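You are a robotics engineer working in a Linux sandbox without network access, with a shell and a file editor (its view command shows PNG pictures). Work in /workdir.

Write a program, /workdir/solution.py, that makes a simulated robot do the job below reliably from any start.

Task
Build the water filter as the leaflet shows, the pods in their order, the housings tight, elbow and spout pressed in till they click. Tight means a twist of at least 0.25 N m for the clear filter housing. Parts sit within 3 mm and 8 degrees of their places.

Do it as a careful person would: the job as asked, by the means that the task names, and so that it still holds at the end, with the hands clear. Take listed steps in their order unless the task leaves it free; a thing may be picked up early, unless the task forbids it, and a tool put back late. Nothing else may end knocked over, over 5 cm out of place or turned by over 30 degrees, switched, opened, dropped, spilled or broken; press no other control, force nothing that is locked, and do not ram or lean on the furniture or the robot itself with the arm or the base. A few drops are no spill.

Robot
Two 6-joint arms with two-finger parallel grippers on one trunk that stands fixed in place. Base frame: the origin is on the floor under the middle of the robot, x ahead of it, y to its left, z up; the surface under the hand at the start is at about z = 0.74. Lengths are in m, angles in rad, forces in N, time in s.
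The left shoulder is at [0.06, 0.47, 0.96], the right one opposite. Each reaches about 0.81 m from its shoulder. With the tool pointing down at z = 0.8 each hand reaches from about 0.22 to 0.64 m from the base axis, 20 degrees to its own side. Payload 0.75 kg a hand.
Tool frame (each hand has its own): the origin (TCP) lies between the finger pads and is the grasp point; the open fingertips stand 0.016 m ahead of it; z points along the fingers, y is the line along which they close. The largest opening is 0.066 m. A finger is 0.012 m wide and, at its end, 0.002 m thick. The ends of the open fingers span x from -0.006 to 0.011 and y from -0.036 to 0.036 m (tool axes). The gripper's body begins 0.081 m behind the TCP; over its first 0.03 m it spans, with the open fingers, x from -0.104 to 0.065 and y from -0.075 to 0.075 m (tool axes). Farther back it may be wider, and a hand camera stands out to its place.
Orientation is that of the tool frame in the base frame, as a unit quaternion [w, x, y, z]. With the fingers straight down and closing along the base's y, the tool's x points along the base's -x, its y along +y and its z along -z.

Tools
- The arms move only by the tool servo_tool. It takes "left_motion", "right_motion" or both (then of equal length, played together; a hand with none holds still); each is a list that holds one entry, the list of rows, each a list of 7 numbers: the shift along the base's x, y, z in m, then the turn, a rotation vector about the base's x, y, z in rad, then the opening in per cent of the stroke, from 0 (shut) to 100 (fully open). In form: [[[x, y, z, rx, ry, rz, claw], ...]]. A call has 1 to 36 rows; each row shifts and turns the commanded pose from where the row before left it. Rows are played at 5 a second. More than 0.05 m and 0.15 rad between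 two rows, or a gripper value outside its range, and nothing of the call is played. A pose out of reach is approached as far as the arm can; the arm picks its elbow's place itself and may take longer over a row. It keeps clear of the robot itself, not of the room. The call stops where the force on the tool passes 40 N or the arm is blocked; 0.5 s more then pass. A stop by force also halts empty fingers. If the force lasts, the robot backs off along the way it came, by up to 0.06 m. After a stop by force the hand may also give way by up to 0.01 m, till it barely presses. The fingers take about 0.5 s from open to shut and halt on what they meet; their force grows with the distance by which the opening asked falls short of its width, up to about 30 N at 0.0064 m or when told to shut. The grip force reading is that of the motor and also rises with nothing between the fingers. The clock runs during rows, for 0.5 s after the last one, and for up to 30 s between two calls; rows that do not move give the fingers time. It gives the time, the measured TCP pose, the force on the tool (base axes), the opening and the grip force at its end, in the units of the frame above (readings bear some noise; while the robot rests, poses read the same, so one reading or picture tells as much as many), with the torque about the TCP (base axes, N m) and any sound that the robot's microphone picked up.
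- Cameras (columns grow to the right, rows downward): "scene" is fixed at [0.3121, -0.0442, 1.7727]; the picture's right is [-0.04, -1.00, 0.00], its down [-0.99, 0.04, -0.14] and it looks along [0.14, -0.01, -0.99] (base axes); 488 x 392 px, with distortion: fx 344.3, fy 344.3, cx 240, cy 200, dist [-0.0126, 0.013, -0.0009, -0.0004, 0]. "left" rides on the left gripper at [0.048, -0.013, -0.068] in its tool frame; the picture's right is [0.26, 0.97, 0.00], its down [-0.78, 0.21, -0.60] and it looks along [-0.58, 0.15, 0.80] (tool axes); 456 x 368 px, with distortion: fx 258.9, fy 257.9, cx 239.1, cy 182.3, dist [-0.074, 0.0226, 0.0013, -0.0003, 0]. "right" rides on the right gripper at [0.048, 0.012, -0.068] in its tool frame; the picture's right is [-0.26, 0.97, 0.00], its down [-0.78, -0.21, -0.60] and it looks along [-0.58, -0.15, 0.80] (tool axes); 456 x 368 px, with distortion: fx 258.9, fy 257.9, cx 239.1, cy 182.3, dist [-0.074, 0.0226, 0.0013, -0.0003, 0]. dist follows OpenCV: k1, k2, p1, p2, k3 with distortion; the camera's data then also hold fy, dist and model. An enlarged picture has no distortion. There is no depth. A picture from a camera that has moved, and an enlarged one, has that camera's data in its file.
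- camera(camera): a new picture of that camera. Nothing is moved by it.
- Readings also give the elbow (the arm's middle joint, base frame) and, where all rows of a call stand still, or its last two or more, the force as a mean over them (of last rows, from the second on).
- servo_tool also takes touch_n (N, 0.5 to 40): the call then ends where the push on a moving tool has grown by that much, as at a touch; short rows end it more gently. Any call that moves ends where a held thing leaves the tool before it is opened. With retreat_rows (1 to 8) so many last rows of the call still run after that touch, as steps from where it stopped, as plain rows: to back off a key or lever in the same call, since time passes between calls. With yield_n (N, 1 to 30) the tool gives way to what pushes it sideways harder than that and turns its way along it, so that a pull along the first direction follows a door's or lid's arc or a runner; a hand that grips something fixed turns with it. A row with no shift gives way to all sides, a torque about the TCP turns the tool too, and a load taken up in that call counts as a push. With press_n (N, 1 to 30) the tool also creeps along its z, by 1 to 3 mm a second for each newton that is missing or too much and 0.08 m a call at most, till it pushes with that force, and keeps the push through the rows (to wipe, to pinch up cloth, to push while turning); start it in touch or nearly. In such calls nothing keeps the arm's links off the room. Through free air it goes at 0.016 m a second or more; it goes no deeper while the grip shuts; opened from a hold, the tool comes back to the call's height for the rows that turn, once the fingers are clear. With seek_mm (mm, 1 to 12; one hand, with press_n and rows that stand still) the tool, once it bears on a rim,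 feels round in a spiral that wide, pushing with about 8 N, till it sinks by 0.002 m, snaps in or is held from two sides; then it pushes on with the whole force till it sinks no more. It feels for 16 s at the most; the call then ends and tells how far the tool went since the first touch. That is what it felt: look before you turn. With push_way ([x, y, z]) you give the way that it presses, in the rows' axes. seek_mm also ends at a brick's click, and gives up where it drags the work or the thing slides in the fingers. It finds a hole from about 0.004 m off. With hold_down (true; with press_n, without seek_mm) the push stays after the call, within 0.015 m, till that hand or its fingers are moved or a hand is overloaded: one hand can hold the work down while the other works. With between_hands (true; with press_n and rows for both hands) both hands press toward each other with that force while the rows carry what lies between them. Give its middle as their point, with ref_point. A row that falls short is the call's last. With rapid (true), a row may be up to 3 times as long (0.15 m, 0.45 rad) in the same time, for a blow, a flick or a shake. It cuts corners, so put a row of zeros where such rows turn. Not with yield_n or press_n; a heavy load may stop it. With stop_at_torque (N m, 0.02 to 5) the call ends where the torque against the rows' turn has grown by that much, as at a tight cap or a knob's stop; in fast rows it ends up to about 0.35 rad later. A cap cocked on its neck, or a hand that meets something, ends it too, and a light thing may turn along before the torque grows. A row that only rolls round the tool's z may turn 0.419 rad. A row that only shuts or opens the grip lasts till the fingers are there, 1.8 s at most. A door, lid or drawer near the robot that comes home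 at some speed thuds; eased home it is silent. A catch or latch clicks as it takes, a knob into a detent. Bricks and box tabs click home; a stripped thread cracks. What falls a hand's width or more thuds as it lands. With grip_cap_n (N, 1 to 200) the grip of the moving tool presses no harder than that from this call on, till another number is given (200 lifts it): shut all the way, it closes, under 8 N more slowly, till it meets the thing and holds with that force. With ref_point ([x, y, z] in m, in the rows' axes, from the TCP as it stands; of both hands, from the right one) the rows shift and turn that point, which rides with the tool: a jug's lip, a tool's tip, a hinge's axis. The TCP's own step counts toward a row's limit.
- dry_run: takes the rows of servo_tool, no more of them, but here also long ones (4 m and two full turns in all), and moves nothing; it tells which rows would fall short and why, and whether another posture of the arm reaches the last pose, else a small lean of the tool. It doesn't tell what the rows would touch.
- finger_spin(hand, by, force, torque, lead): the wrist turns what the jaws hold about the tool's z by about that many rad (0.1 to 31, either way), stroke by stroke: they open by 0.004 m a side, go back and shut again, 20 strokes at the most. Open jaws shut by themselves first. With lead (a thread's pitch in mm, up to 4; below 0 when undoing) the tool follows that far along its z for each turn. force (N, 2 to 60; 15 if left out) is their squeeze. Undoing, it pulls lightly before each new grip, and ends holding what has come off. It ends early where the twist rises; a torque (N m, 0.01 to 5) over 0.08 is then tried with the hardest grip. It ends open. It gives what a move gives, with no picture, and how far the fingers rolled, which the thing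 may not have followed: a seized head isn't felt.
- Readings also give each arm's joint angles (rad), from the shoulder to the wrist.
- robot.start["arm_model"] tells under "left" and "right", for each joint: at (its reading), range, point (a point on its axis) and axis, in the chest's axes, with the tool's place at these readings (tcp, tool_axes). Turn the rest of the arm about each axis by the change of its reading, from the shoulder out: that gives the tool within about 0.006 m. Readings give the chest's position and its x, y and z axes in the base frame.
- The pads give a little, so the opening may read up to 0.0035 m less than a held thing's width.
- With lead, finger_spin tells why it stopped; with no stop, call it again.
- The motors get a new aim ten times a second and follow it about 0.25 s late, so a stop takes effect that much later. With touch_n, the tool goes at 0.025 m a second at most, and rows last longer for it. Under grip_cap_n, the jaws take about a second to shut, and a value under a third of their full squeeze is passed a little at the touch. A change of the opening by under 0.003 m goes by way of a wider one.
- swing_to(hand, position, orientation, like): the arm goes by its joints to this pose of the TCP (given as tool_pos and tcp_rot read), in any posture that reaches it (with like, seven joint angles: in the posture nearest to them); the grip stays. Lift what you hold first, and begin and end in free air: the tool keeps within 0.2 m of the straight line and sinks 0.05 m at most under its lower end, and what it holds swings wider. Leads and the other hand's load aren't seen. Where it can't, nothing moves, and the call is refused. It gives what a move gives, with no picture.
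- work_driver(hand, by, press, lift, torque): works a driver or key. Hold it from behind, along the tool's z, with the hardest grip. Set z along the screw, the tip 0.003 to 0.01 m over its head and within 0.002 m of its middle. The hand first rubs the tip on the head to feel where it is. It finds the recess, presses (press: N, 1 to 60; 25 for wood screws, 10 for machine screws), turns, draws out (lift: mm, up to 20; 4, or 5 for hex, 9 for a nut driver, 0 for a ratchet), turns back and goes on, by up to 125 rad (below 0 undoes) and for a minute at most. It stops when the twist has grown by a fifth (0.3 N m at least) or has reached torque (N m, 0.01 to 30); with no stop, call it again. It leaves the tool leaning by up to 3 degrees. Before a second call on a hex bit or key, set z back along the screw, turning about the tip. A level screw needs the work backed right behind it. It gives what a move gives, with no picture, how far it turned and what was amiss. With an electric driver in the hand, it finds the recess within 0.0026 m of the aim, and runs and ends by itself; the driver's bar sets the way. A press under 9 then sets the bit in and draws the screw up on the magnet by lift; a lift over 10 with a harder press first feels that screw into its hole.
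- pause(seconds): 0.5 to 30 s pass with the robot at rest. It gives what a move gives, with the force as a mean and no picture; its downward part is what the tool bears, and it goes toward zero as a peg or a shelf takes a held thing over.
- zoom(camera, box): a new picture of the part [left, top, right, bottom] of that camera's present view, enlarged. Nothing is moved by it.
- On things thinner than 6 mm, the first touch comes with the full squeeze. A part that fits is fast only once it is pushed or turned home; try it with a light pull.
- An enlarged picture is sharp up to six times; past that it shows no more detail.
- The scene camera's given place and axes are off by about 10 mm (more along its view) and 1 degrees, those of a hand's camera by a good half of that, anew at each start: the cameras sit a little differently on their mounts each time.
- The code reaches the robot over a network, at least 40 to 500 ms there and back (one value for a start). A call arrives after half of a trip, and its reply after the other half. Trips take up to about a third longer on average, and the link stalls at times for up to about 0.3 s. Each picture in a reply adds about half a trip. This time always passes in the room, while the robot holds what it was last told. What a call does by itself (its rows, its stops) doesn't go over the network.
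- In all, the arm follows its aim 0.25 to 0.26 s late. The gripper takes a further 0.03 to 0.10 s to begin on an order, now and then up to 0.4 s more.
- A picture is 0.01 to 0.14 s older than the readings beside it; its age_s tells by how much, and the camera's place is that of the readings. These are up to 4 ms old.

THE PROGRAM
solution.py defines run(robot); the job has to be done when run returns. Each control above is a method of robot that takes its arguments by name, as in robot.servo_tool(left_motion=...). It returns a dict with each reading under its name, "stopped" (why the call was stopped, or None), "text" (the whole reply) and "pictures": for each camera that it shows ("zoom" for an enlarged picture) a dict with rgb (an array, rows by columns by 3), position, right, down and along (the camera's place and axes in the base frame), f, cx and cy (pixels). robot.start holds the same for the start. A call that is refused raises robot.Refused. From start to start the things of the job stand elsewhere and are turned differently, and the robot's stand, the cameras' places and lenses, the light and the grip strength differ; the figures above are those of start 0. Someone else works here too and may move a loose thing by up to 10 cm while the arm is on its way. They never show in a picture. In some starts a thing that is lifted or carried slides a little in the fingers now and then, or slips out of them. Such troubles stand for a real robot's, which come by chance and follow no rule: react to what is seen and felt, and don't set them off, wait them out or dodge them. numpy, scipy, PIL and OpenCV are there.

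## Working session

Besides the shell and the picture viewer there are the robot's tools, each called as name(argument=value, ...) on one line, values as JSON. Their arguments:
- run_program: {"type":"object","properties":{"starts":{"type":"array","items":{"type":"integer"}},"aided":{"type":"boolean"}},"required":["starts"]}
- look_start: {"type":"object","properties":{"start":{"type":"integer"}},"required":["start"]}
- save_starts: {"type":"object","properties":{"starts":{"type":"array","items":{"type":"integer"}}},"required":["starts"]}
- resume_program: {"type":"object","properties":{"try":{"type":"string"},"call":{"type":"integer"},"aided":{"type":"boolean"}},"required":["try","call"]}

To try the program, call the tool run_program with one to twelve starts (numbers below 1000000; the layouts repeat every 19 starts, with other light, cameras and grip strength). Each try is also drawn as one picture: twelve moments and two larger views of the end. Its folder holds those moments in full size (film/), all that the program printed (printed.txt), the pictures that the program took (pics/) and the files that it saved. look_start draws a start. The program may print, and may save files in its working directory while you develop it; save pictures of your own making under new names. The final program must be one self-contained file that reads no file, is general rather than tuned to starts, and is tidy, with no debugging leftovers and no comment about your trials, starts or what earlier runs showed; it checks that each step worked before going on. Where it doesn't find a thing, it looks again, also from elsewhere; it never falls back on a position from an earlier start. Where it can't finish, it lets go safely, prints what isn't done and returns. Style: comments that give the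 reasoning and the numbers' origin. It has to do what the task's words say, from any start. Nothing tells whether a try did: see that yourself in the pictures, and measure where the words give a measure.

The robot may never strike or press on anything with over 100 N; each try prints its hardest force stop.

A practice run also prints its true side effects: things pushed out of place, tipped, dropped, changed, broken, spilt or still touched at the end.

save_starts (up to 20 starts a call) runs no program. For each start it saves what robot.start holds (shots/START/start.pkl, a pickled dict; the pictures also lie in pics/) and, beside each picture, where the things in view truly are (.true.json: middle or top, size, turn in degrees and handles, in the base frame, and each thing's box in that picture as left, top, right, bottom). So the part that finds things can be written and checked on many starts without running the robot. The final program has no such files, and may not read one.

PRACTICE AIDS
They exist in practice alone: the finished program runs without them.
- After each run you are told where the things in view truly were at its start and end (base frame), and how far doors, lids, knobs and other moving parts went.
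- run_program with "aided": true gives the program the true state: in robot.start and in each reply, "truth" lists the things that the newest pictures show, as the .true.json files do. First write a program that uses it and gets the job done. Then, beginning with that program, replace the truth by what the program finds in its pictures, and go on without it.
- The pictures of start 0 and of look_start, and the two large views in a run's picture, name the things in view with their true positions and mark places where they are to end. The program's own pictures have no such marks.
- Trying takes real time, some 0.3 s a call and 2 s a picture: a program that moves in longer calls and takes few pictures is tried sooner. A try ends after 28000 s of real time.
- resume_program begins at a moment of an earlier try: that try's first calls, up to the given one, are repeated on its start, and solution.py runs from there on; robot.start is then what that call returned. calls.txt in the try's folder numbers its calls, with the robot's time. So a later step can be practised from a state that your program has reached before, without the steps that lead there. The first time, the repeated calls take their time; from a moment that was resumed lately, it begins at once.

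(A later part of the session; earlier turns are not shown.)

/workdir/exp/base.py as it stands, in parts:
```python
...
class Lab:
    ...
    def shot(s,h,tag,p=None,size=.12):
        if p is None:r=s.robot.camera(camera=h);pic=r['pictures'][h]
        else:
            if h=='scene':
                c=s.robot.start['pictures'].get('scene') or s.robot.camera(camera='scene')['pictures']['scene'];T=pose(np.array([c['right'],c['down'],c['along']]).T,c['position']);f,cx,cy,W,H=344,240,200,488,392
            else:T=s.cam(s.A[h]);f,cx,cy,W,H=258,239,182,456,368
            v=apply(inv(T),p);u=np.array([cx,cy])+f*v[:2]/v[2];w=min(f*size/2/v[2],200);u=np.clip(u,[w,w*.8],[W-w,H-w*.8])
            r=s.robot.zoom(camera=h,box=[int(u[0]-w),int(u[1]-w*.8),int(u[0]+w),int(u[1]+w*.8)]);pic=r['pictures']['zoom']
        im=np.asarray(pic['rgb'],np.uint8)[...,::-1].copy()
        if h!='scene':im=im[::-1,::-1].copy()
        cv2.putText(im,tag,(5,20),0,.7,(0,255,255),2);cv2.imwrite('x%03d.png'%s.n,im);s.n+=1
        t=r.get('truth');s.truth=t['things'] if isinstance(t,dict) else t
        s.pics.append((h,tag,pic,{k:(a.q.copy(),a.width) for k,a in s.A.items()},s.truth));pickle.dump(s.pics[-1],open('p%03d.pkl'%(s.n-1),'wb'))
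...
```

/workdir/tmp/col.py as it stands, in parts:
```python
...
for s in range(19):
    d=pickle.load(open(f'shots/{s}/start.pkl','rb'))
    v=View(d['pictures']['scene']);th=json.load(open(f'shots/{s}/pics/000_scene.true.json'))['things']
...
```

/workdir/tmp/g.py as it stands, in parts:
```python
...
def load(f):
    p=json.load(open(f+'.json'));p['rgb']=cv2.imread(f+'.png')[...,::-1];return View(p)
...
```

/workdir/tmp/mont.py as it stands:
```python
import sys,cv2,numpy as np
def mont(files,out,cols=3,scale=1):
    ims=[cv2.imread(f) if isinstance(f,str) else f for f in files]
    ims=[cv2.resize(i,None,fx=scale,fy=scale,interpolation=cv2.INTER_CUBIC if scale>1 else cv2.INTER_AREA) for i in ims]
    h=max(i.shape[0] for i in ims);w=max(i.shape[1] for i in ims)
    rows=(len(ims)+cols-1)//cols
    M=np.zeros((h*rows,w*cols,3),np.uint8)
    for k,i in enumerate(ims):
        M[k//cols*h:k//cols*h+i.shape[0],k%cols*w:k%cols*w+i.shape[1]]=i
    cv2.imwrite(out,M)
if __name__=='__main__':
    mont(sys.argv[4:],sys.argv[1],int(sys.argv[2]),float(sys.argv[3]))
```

```bash
cd /workdir && cat src/vis.py tmp/ba.py tmp/geo.py; ls runs shots/0 shots/0/pics; cat shots/0/pics/*scene*.true.json | head -c 1500
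```

```text
from kin import *
import cv2


class View:
    def __init__(self, pic):
        self.rgb = np.asarray(pic["rgb"], np.uint8)
        self.h, self.w = self.rgb.shape[:2]
        U, _, Vt = np.linalg.svd(np.array([pic["right"], pic["down"], pic["along"]], float).T)
        self.told = pose(U @ Vt, pic["position"])
        self.T = self.told.copy()
        self.f = np.array([pic["f"], pic.get("fy", pic["f"])], float)
        self.c = np.array([pic["cx"], pic["cy"]], float) - 0.5
        self.dist = np.array(pic.get("dist", np.zeros(5)), float)
        self.maps = {}

    def pixels(self, Pc):
        z = np.maximum(Pc[..., 2], 1e-3)
        x, y = Pc[..., 0] / z, Pc[..., 1] / z
        k1, k2, p1, p2, _ = self.dist
        r2 = np.minimum(x * x + y * y, 2.0)
        k = 1 + k1 * r2 + k2 * r2 * r2
        return np.stack([x * k + 2 * p1 * x * y + p2 * (r2 + 2 * x * x),
                         y * k + p1 * (r2 + 2 * y * y) + 2 * p2 * x * y], -1) * self.f + self.c

    def project(self, P):
        return self.pixels(apply(inv(self.T), P))

    def rays(self, uv):
        K = np.array([[self.f[0], 0, self.c[0]], [0, self.f[1], self.c[1]], [0, 0, 1]])
        uv = np.asarray(uv, float)
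        xy = cv2.undistortPoints(uv.reshape(-1, 1, 2), K, self.dist).reshape(uv.shape)
        return unit(np.concatenate([xy, np.ones(uv.shape[:-1] + (1,))], -1) @ self.T[:3, :3].T)

    def on_level(self, uv, z):
        d = self.rays(uv)
        return self.T[:3, 3] + d * ((z - self.T[2, 3]) / d[..., 2:])

    def inside(self, uv, margin=2):
        return (uv[..., 0] > margin) & (uv[..., 0] < self.w - 1 - margin) & (uv[..., 1] > margin) & (uv[..., 1] < self.h - 1 - margin)


def sample(img, uv):
    uv = np.asarray(uv, np.float32)
    flat = uv.reshape(-1, 2)
    n = len(flat)
    cols = 1024
    flat = np.concatenate([flat, np.zeros((-n % cols, 2), np.float32)]).reshape(-1, cols, 2)
    out = cv2.remap(img, flat, None, cv2.INTER_LINEAR, borderMode=cv2.BORDER_REPLICATE)
    return out.reshape((-1,) + img.shape[2:])[:n].reshape(uv.shape[:-1] + img.shape[2:])
import sys;sys.path.insert(0,'src');sys.path.insert(0,'tmp')
from xarm import *
from vis import *
from mont import mont
from scipy.optimize import least_squares
def circle(c,r,n):
    a=np.arange(n)*2*np.pi/n;d=np.c_[np.cos(a),np.sin(a),0*a]
    return np.array(c)+r*d,np.cross(Z,d),d
def line(a,b,out,n):
    a,b=np.array(a),np.array(b);t=(np.arange(n)[:,None]+.5)/n
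    return a+(b-a)*t,np.tile(unit(b-a),(n,1)),np.tile(out,(n,1))
G0=np.array([.55,-.03,.777,.045,.175,.153,.014,.789,.09,.0065,.0225,.0195,.028,.024])
def model(g,things):
    x,y,z,w,l,po,pr,bz,sp,hr,br,podr,ro,ri=g
    L=[];S=[]
    def add(c,s):L.append(c);S.extend([s]*len(c[0]))
    for s in(1,-1):
        add(line([x+s*w,y-l,z],[x+s*w,y+l,z],s*X,40),0);add(line([x-w,y+s*l,z],[x+w,y+s*l,z],s*Y,14),0)
        add(circle([x,y+s*po,z],pr,20),1)
    for k in(-1,0,1):add(circle([x,y+k*sp,bz],hr,12),1)
    for t in things:
        if 'ring' in t['name']:add(circle(t['centre'],ro,20),2);add(circle(t['centre'],ri,20),3)
    return [np.concatenate([c[i] for c in L]) for i in range(3)]+[np.array(S)]
def maps(v):
    f=cv2.GaussianBlur(v.rgb.astype(np.float32),(0,0),.8)
    b=f[...,2];r=2*(f[...,0]-1.7*f[...,1]+.6*f[...,2])
    dark=cv2.dilate((cv2.GaussianBlur(f.max(2),(0,0),1.5)<55).astype(np.uint8),np.ones((1,1)))
    dark=cv2.dilate(cv2.morphologyEx(dark,cv2.MORPH_OPEN,np.ones((13,13))),np.ones((13,13)))
    return np.dstack([b,-b,r,-r]),dark.astype(np.float32)
def normals(v,P,Tn,O):
    u=v.project(P);t=unit(v.project(P+1e-4*Tn)-u);n=np.c_[t[:,1],-t[:,0]]
    return u,n*np.sign(np.sum(n*(v.project(P+1e-4*O)-u),1))[:,None]
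def edges(v,M,R):
    P,Tn,O,S=M;u,n=normals(v,P,Tn,O);s=np.arange(-R-2,R+2.1,.5)
    pr=sample(v.F,u[:,None]+s[None,:,None]*n[:,None])[np.arange(len(P)),:,S]
    g=(pr[:,:-2]-pr[:,2:]);s=s[1:-1]
    pk=(g[:,1:-1]>=g[:,:-2])&(g[:,1:-1]>=g[:,2:])
    k=np.argmax(np.minimum(g[:,1:-1],12)*pk*np.exp(-.5*(s[1:-1]/R)**2),1)+1;i=np.arange(len(P))
    a,b,c=g[i,k-1],g[i,k],g[i,k+1];d=s[k]+.5*np.clip(.5*(a-c)/np.minimum(a-2*b+c,-1e-6),-1,1)
    tg=u+d[:,None]*n
    ok=(b>4)&v.inside(tg,4)&(sample(v.dark,tg)<.1)&(np.abs(d)<R+.5)
    return tg,n,ok
def locate(v,M):
    v.F,v.dark=maps(v);P,Tn,O,S=M
    B=cv2.GaussianBlur(v.F,(0,0),1.5);gx=cv2.Sobel(B,-1,1,0)/8;gy=cv2.Sobel(B,-1,0,1)/8
    m=np.hypot(gx,gy)+4;gx/=m;gy/=m;gx*=1-v.dark[...,None];gy*=1-v.dark[...,None]
    for a in(gx,gy):a[0]=a[-1]=0;a[:,0]=a[:,-1]=0
    u,n=normals(v,P,Tn,O);Pc=apply(inv(v.T),P)[::2]
    a=np.arange(-.12,.121,.01);rv=np.array(np.meshgrid(a,a,a[::3])).reshape(3,-1).T
    U=v.pixels(np.einsum('kij,nj->kni',Rotation.from_rotvec(rv).as_matrix(),Pc));i=np.arange(len(Pc))
    sc=-(sample(gx,U)[:,i,S[::2]]*n[::2,0]+sample(gy,U)[:,i,S[::2]]*n[::2,1]).sum(1)
    v.T=v.T@pose(rot(-rv[sc.argmax()]))
    for R in(8,6,4,3,2,2):
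        tg,n,ok=edges(v,M,R);Pc=apply(inv(v.T),P)[ok]
        if ok.sum()<30:return None
        s=least_squares(lambda x:np.r_[np.sum((v.pixels(Pc@rot(x[:3]).T+x[3:])-tg[ok])*n[ok],1),x/.05],np.zeros(6),loss='cauchy',f_scale=R/5)
        v.T=v.T@inv(pose(rot(s.x[:3]),s.x[3:]))
    v.obs=(tg,n,ok);v.good=(np.abs(s.fun[:-6])<.7).sum();v.med=np.median(np.abs(s.fun[:-6]));return v
if __name__=='__main__':
  VS=[];g=G0.copy();ims=[]
  for st in(0,11,16):
    o=pickle.load(open(f'runs/004_start{st}/out.pkl','rb'));th=o['start']['truth'];th=th['things'] if isinstance(th,dict) else th
    M=model(g,th)
    for h,qc,q,pic,r in o['pics']:
        v=locate(View(pic),M)
        if v and v.good>80:
            v.meta=(st,h,qc,q);VS.append(v)
  print(len(VS),np.median([v.med for v in VS]))
  for it in range(4):
    H=np.eye(len(g))/.003**2;b=np.zeros(len(g));M=model(g,th);Ms=[model(g+1e-5*e,th)[0] for e in np.eye(len(g))];keep=[]
    for v in VS:
        tg,n,ok=v.obs=edges(v,M,2)
        f=lambda P,T:np.sum((v.pixels(apply(inv(T),P[ok]))-tg[ok])*n[ok],1)
        r=f(M[0],v.T);w=1/(1+(r/.4)**2)/.3**2
        A=np.array([(f(M[0],v.T@pose(rot(e[:3]),e[3:]))-r)/1e-5 for e in np.eye(6)*1e-5]).T
        B=np.array([(f(P,v.T)-r)/1e-5 for P in Ms]).T
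        v.info=A.T*w@A
        K=np.linalg.solve(v.info,A.T*w);Bp=B-A@K@B;rp=r-A@K@r
        H+=Bp.T*w@Bp;b+=Bp.T*w@rp;keep.append((K,r,B));v.med=np.median(np.abs(r))
    d=-np.linalg.solve(H,b);g+=d
    for v,(K,r,B) in zip(VS,keep):
        e=-K@(r+B@d);v.T=v.T@pose(rot(e[:3]),e[3:])
    print(np.round(g*1000,2),np.median([v.med for v in VS]))
  pickle.dump([(v.meta,v.told,v.T,v.info,v.good,v.med) for v in VS],open('tmp/cal.pkl','wb'))
  for v in VS[:24]:
    print(v.meta[:2],v.meta[3].round(2),(v.T[:3,3]-v.told[:3,3]).round(4)*1e3,np.degrees(rotvec(v.T[:3,:3]@v.told[:3,:3].T)).round(2),v.good,round(v.med,2))
from ba import *
import os
g=np.array([548.07,-30.1,781.7,45.39,175.5,152.23,14.73,794.57,90.15,5.1,22.5,19.5,28.2,23.18])/1e3
o=pickle.load(open('runs/007_start0/out.pkl','rb'));th=o['start']['truth'];th=th['things'] if isinstance(th,dict) else th
if not os.path.exists('tmp/c7.pkl'):
  M=model(g,th);CAL={}
  for h in('left','right'):
    pre=[]
    for hh,qc,q,pic,r in o['pics']:
        if hh!=h:continue
        v=locate(View(pic),M)
        if not v or v.good<80:continue
        tg,n,ok=v.obs;f=lambda T:np.sum((v.pixels(apply(inv(T),M[0][ok]))-tg[ok])*n[ok],1);r=f(v.T);w=1/(1+(r/.4)**2)/.3**2
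        A=np.array([(f(v.T@pose(rot(e[:3]),e[3:]))-r)/1e-5 for e in np.eye(6)*1e-5]).T
        C=np.linalg.inv(A.T*w@A)+np.diag([.001]*3+[.0003]*3)**2
        pre.append((q,inv(fk(h,q))@v.told,inv(v.T),np.linalg.cholesky(np.linalg.inv(C)).T))
    sig=np.array([.012,.006,.006,.04,.04,.04]+[.005]*3+[.005]*3+[.006]*3)
    def res(y):
        x=y*sig;E=[y]
        for q,C,Ti,L in pre:
            e=Ti@pose(None,x[12:])@fk(h,q+x[:6])@C@pose(rot(x[6:9]),x[9:12]);E.append(L@np.r_[rotvec(e[:3,:3]),e[:3,3]])
        return np.concatenate(E)
    s=least_squares(res,np.zeros(15),loss='soft_l1',f_scale=2);CAL[h]=s.x*sig;print(h,len(pre),s.cost,(CAL[h]*1e3).round(1),(np.sqrt(np.diag(np.linalg.inv(s.jac.T@s.jac)))*sig*1e3).round(1),np.mean([p[1] for p in pre],0)[:3].ravel())
  pickle.dump(CAL,open('tmp/c7.pkl','wb'))
CAL=pickle.load(open('tmp/c7.pkl','rb'))
def tool(h,q):x=CAL[h];return pose(None,x[12:])@fk(h,q+x[:6])
def view(i,z=True):
    h,q,full,zo,st=o['geo'][i];v=View(zo if z else full);x=CAL[h]
    v.T=tool(h,q)@inv(fk(h,q))@v.told@pose(rot(x[6:9]),x[9:12]);v.st=st;return v
def rect(v,org,ax,ay,xr,yr,s,step=10,gain=1):
    xs=np.arange(xr[0],xr[1],1/s);ys=np.arange(yr[1],yr[0],-1/s)
    P=np.array(org)+xs[None,:,None]*1e-3*np.array(ax)+ys[:,None,None]*1e-3*np.array(ay)
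    im=np.clip(sample(v.rgb,v.project(P))[...,::-1]*float(gain),0,255).astype(np.uint8).copy();ov=im.copy()
    for x in range(-(-xr[0]//step)*step,xr[1],step):
        u=int((x-xr[0])*s);cv2.line(ov,(u,0),(u,9999),(0,255,255),1)
    for y in range(-(-yr[0]//step)*step,yr[1],step):
        u=int((yr[1]-y)*s);cv2.line(ov,(0,u),(9999,u),(0,255,255),1)
    im=cv2.addWeighted(im,.75,ov,.25,0)
    for x in range(-(-xr[0]//step)*step,xr[1],step):
        if step*s>35 or x%(2*step)==0:cv2.putText(im,str(x),(int((x-xr[0])*s)-10,10),0,.38,(255,255,0))
    for y in range(-(-yr[0]//step)*step,yr[1],step):cv2.putText(im,str(y),(0,int((yr[1]-y)*s)+4),0,.38,(255,255,0))
    return im
def tri(obs):
    A=np.zeros((3,3));b=np.zeros(3)
    for i,u in obs:
        v=view(i);d=v.rays((np.array(u)-[i%5*365,i//5*298])/.8);N=np.eye(3)-np.outer(d,d);A+=N;b+=N@v.T[:3,3]
    return np.linalg.solve(A,b)
def face(v,p):d=np.array(p)-v.T[:3,3];return unit(np.cross(d,Z))
if __name__=='__main__':
  el=tri([(4,(612,249)),(5,(150,550)),(6,(549,408))]);print('elbow top',el)
  sp=tri([(7,(946,400)),(9,(1685,483))]);print('spout collar top',sp)
  print('boss',tri([(11,(518,802)),(13,(1284,752))]),'port',tri([(12,(884,793)),(14,(1648,737))]))
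  ims=[]
  for i,ax in((19,0),(20,1)):
    v=view(i);T=tool('right',v.st['right'][0]);ims.append(rect(v,T[:3,3],T[:3,ax],T[:3,2],(-115,85) if ax==0 else (-100,100),(-200,30),3,gain=1.8))
  ims.append(rect(view(7),[sp[0],sp[1],0],X,Z,(-60,140),(740,970),3,gain=1.3))
  ims.append(rect(view(5),[el[0],el[1],0],X,Z,(-35,25),(760,825),10,5,gain=1.3))
  v=view(11);ims.append(rect(v,[.548,-.12,0],face(v,[.548,-.12,.79]),Z,(-30,30),(755,820),10,5,gain=1.3))
  v=view(16);ims.append(rect(v,[.408,.05,0],face(v,[.408,.05,.79]),Z,(-30,30),(730,795),10,5,gain=1.5))
  mont(ims,'tmp/a.png',3)
runs:
002_start0
003_start0
004_start0
004_start11
004_start16
005_start11
006_start11
006_start3
007_start0
008_start0
009_start0
010_start0
011_start0
012_start0
013_start0
013_start5
014_start0
014_start5
015_start0
015_start5
016_start5
017_start0
018_start0

shots/0:
pics
start.pkl

shots/0/pics:
000_left.json
000_left.png
000_left.true.json
000_right.json
000_right.png
000_right.true.json
000_scene.json
000_scene.png
000_scene.true.json
{"time_s": 0.0, "things": [{"name": "red sealing ring", "centre": [0.34, 0.17, 0.762], "size": [0.056, 0.056, 0.004], "yaw": -90.0, "tilt": 0, "foot_top_z": [0.76, 0.764], "box": [160, 227, 179, 246]}, {"name": "steel core tube", "centre": [0.48, -0.265, 0.809], "size": [0.01, 0.01, 0.103], "yaw": -90.0, "tilt": 0, "foot_top_z": [0.758, 0.861], "box": [313, 175, 324, 184]}, {"name": "blue end cap", "centre": [0.408, 0.05, 0.76], "size": [0.036, 0.036, 0.016], "yaw": -2.0, "tilt": 0, "foot_top_z": [0.752, 0.768], "box": [204, 206, 216, 218]}, {"name": "red sealing ring", "centre": [0.34, 0.08, 0.762], "size": [0.056, 0.056, 0.004], "yaw": -90.0, "tilt": 0, "foot_top_z": [0.76, 0.764], "box": [190, 226, 209, 245]}, {"name": "steel core tube", "centre": [0.533, -0.265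, 0.809], "size": [0.01, 0.01, 0.103], "yaw": -90.0, "tilt": 0, "foot_top_z": [0.758, 0.861], "box": [312, 156, 322, 167]}, {"name": "blue end cap", "centre": [0.661, -0.091, 0.748], "size": [0.036, 0.036, 0.016], "yaw": 107.0, "tilt": 0, "foot_top_z": [0.74, 0.756], "box": [247, 124, 258, 135]}, {"name": "red sealing ring", "centre": [0.34, -0.01, 0.762], "size": [0.056, 0.056, 0.004], "yaw": -90.0, "tilt": 0, "foot_top_z": [0.76, 0.764], "box": [221, 225, 240, 244]}, {"name": "steel core tube", "centre": [0.586, -0.265, 0.809], "size": [0.01, 0.01, 0.103], "yaw": -90.0, "tilt": 0, "foot_top_z": [0.758, 0.861], "box": [310, 138, 321, 149]}, {"name": "blue end cap", "centre": [0.422, 0.187, 0.76], "size": [0.036, 0.
```

View /workdir/start0/pics/000_scene.png

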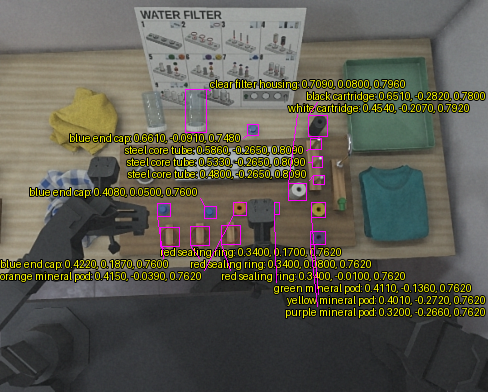

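```bash
cd /workdir && cat > tmp/v1.py <<'E'
import pickle,cv2,numpy as np,sys
sys.path.insert(0,'tmp')
from mont import mont
ims=[]
for s in range(19):
    st=pickle.load(open(f'shots/{s}/start.pkl','rb'));p=st['pictures']['scene']
    R=np.array([p['right'],p['down'],p['along']]);
    xs=np.linspace(.86,.22,256);ys=np.linspace(.42,-.56,392)
    P=np.stack(np.broadcast_arrays(xs[:,None],ys[None],.76),-1)-p['position'];c=P@R.T
    u=(c[...,:2]/c[...,2:]*p['f']+[p['cx'],p['cy']]).astype(np.float32)
    im=cv2.remap(np.asarray(p['rgb'],np.uint8)[...,::-1].copy(),u,None,cv2.INTER_CUBIC);cv2.putText(im,str(s),(3,20),0,.7,(0,255,255),2);ims.append(im)
    print(s,np.round(p['position'],2),np.round(p['along'],2),round(p['f']),np.shape(p['rgb']),round(st['pictures']['left']['f']),np.shape(st['pictures']['left']['rgb']))
mont(ims,'tmp/a.png',5)
E
python tmp/v1.py; ls runs/009_start0 runs/010_start0 runs/013_start5 runs/016_start5 runs/006_start3 | head -150 | tr '\n' ' '
```

```text
0 [ 0.31 -0.04  1.77] [ 0.14 -0.01 -0.99] 344 (392, 488, 3) 259 (368, 456, 3)
1 [ 0.25 -0.09  1.8 ] [ 0.23  0.1  -0.97] 476 (392, 488, 3) 259 (368, 456, 3)
2 [0.23 0.19 1.8 ] [ 0.17 -0.23 -0.96] 402 (392, 488, 3) 259 (368, 456, 3)
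3 [ 0.16 -0.43  2.03] [ 0.17  0.32 -0.93] 524 (392, 488, 3) 259 (368, 456, 3)
4 [ 0.16 -0.07  1.79] [ 0.26 -0.02 -0.97] 414 (392, 488, 3) 259 (368, 456, 3)
5 [ 0.28 -0.02  1.79] [ 0.17  0.   -0.98] 433 (392, 488, 3) 259 (368, 456, 3)
6 [ 0.24 -0.21  1.76] [ 0.13  0.18 -0.97] 405 (392, 488, 3) 259 (368, 456, 3)
7 [ 0.17 -0.27  2.11] [ 0.19  0.21 -0.96] 524 (392, 488, 3) 259 (368, 456, 3)
8 [0.3  0.27 1.72] [ 0.12 -0.34 -0.93] 392 (392, 488, 3) 259 (368, 456, 3)
9 [0.27 0.22 1.82] [ 0.1  -0.29 -0.95] 408 (392, 488, 3) 259 (368, 456, 3)
10 [0.14 0.03 2.13] [ 0.19 -0.02 -0.98] 524 (392, 488, 3) 259 (368, 456, 3)
11 [ 0.3  -0.04  1.79] [ 0.07 -0.01 -1.  ] 354 (392, 488, 3) 259 (368, 456, 3)
12 [ 0.16 -0.37  1.8 ] [ 0.24  0.28 -0.93] 438 (392, 488, 3) 259 (368, 456, 3)
13 [0.09 0.15 1.77] [ 0.28 -0.2  -0.94] 401 (392, 488, 3) 259 (368, 456, 3)
14 [ 0.24 -0.04  1.8 ] [ 0.18  0.06 -0.98] 424 (392, 488, 3) 259 (368, 456, 3)
15 [0.17 0.01 1.8 ] [ 0.22 -0.07 -0.97] 387 (392, 488, 3) 259 (368, 456, 3)
16 [0.2  0.08 1.78] [ 0.16 -0.14 -0.98] 370 (392, 488, 3) 259 (368, 456, 3)
17 [0.26 0.19 1.72] [ 0.16 -0.35 -0.92] 390 (392, 488, 3) 259 (368, 456, 3)
18 [ 0.31 -0.    1.74] [ 0.12 -0.1  -0.99] 338 (392, 488, 3) 259 (368, 456, 3)
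runs/006_start3: calls.txt film film.png log.txt pics printed.txt solution.py  runs/009_start0: calls.txt film film.png log.txt p000.pkl p001.pkl p002.pkl p003.pkl p004.pkl p005.pkl p006.pkl p007.pkl p008.pkl p009.pkl p010.pkl p011.pkl p012.pkl p013.pkl p014.pkl p015.pkl p016.pkl p017.pkl pics printed.txt solution.py x000.png x001.png x002.png x003.png x004.png x005.png x006.png x007.png x008.png x009.png x010.png x011.png x012.png x013.png x014.png x015.png x016.png x017.png  runs/010_start0: calls.txt film film.png log.txt p000.pkl p001.pkl p002.pkl p003.pkl p004.pkl p005.pkl p006.pkl p007.pkl p008.pkl p009.pkl p010.pkl p011.pkl p012.pkl p013.pkl p014.pkl p015.pkl p016.pkl p017.pkl p018.pkl p019.pkl p020.pkl p021.pkl p022.pkl p023.pkl pics printed.txt solution.py x000.png x001.png x002.png x003.png x004.png x005.png x006.png x007.png x008.png x009.png x010.png x011.png x012.png x013.png x014.png x015.png x016.png x017.png x018.png x019.png x020.png x021.png x022.png x023.png  runs/013_start5: calls.txt film film.png log.txt pics printed.txt solution.py  runs/016_start5: calls.txt film film.png log.txt pics printed.txt solution.py 
```

View /workdir/tmp/a.png

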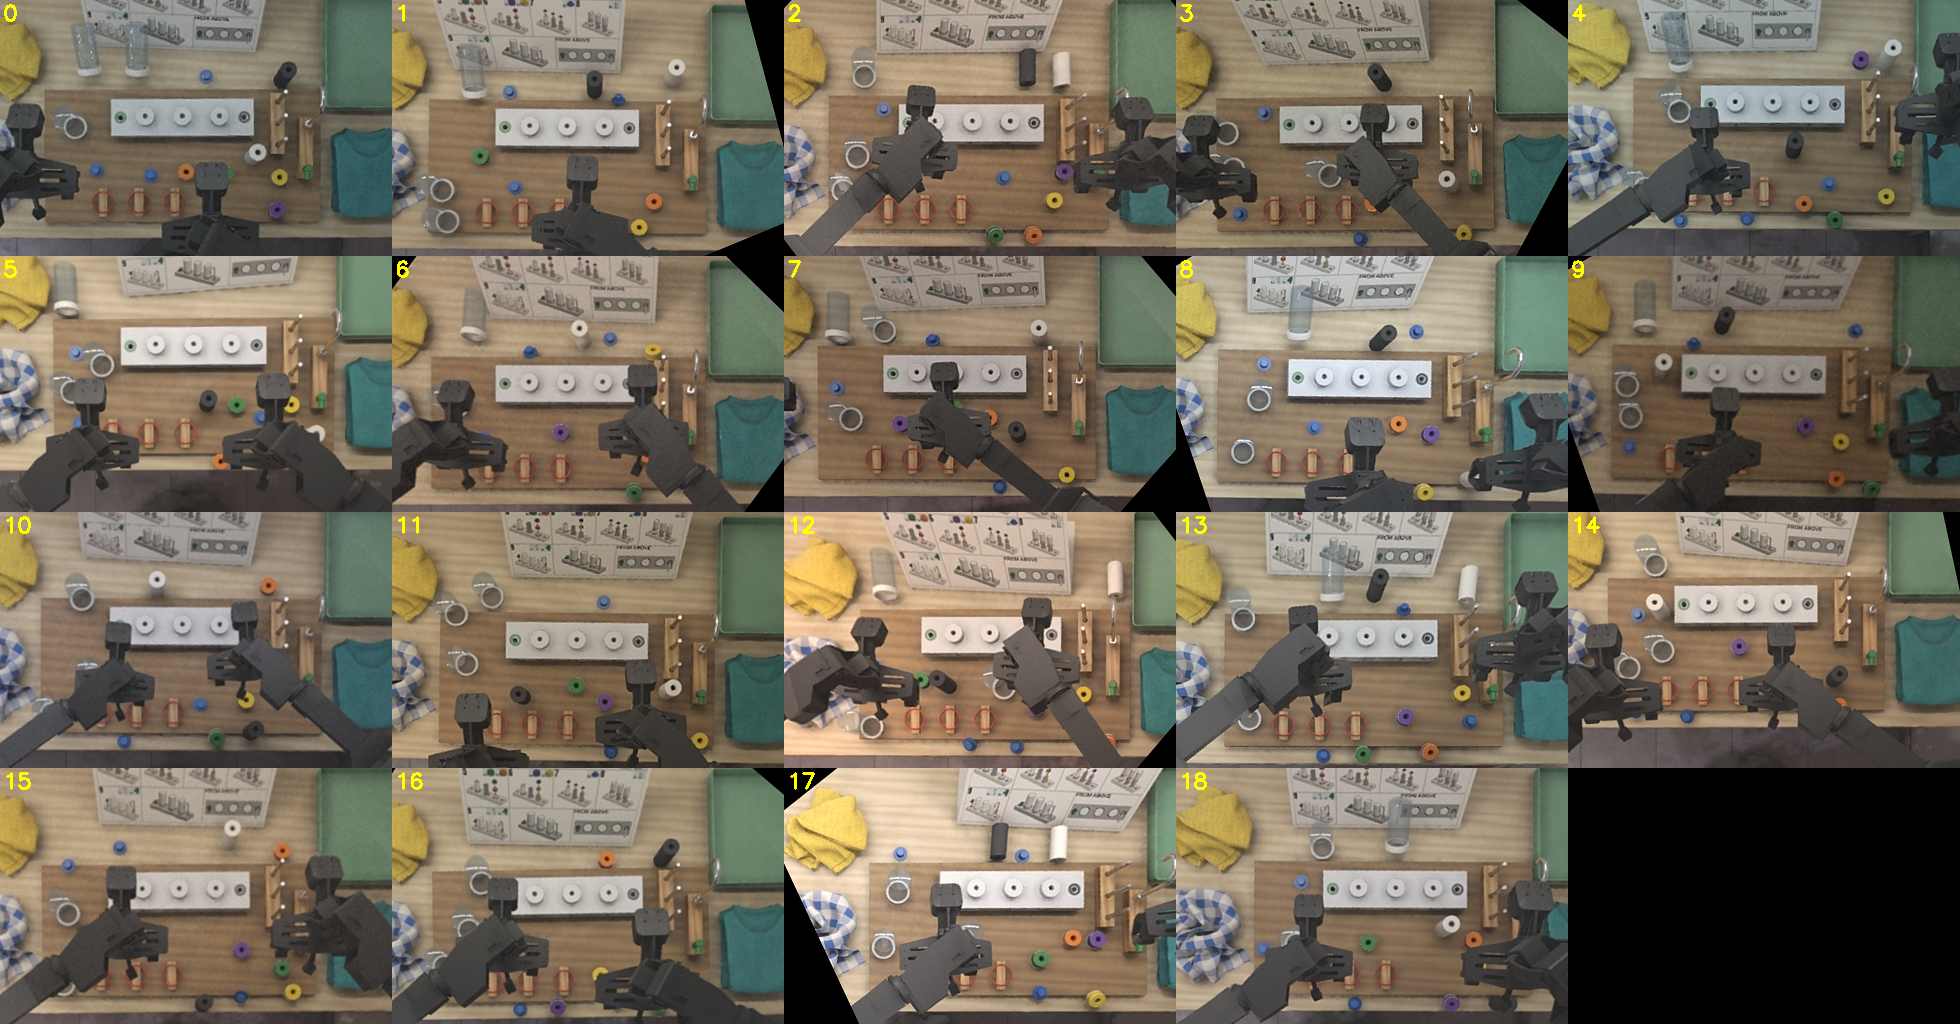

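```bash
cd /workdir && python tmp/mont.py tmp/a.png 6 0.7 runs/009_start0/x0*.png runs/010_start0/x0*.png; python - <<'E'
import pickle,glob,numpy as np
for f in sorted(glob.glob('/workdir/runs/009_start0/p0*.pkl'))[:5]:
    c,t,p,a,tr=pickle.load(open(f,'rb'));print(f,c,t,{k:(np.shape(v) if k=='rgb' else v) for k,v in p.items()})
E
```

```text
/workdir/runs/009_start0/p000.pkl right ring grip {'position': array([ 0.2725, -0.0012,  0.8094]), 'right': array([0.2455, 0.9638, 0.1045]), 'down': array([ 0.3723, -0.1933,  0.9078]), 'along': array([ 0.8951, -0.1839, -0.4062]), 'f': 258.9, 'cx': 239.1, 'cy': 182.3, 'fy': 257.9, 'dist': array([-0.074 ,  0.0226,  0.0013, -0.0003,  0.    ]), 'model': 'radial', 'age_s': 0.057, 'rgb': (368, 456, 3)}
/workdir/runs/009_start0/p001.pkl right ring lifted {'position': array([ 2.721e-01, -6.000e-04,  8.522e-01]), 'right': array([0.2438, 0.9643, 0.104 ]), 'down': array([ 0.3767, -0.193 ,  0.906 ]), 'along': array([ 0.8936, -0.1818, -0.4103]), 'f': 258.9, 'cx': 239.1, 'cy': 182.3, 'fy': 257.9, 'dist': array([-0.074 ,  0.0226,  0.0013, -0.0003,  0.    ]), 'model': 'radial', 'age_s': 0.024, 'rgb': (368, 456, 3)}
/workdir/runs/009_start0/p002.pkl right ring hover {'position': array([ 0.4833, -0.1583,  0.8514]), 'right': array([-0.3795,  0.9165,  0.1271]), 'down': array([0.4478, 0.0617, 0.892 ]), 'along': array([ 0.8096,  0.3954, -0.4338]), 'f': 258.9, 'cx': 239.1, 'cy': 182.3, 'fy': 257.9, 'dist': array([-0.074 ,  0.0226,  0.0013, -0.0003,  0.    ]), 'model': 'radial', 'age_s': 0.029, 'rgb': (368, 456, 3)}
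/workdir/runs/009_start0/p003.pkl left ring hover {'position': array([0.3514, 0.3963, 0.9883]), 'right': array([ 0.7434,  0.6466, -0.1712]), 'down': array([ 0.3346, -0.138 ,  0.9322]), 'along': array([ 0.5792, -0.7503, -0.3189]), 'f': 1810.4, 'cx': 694.9, 'cy': 348.6, 'age_s': 0.044, 'rgb': (373, 456, 3)}
/workdir/runs/009_start0/p004.pkl left ring down {'position': array([0.3513, 0.3964, 0.9881]), 'right': array([ 0.7433,  0.6466, -0.1714]), 'down': array([ 0.335 , -0.1382,  0.932 ]), 'along': array([ 0.579 , -0.7502, -0.3193]), 'f': 1808.0, 'cx': 687.0, 'cy': 376.9, 'age_s': 0.033, 'rgb': (373, 456, 3)}
```

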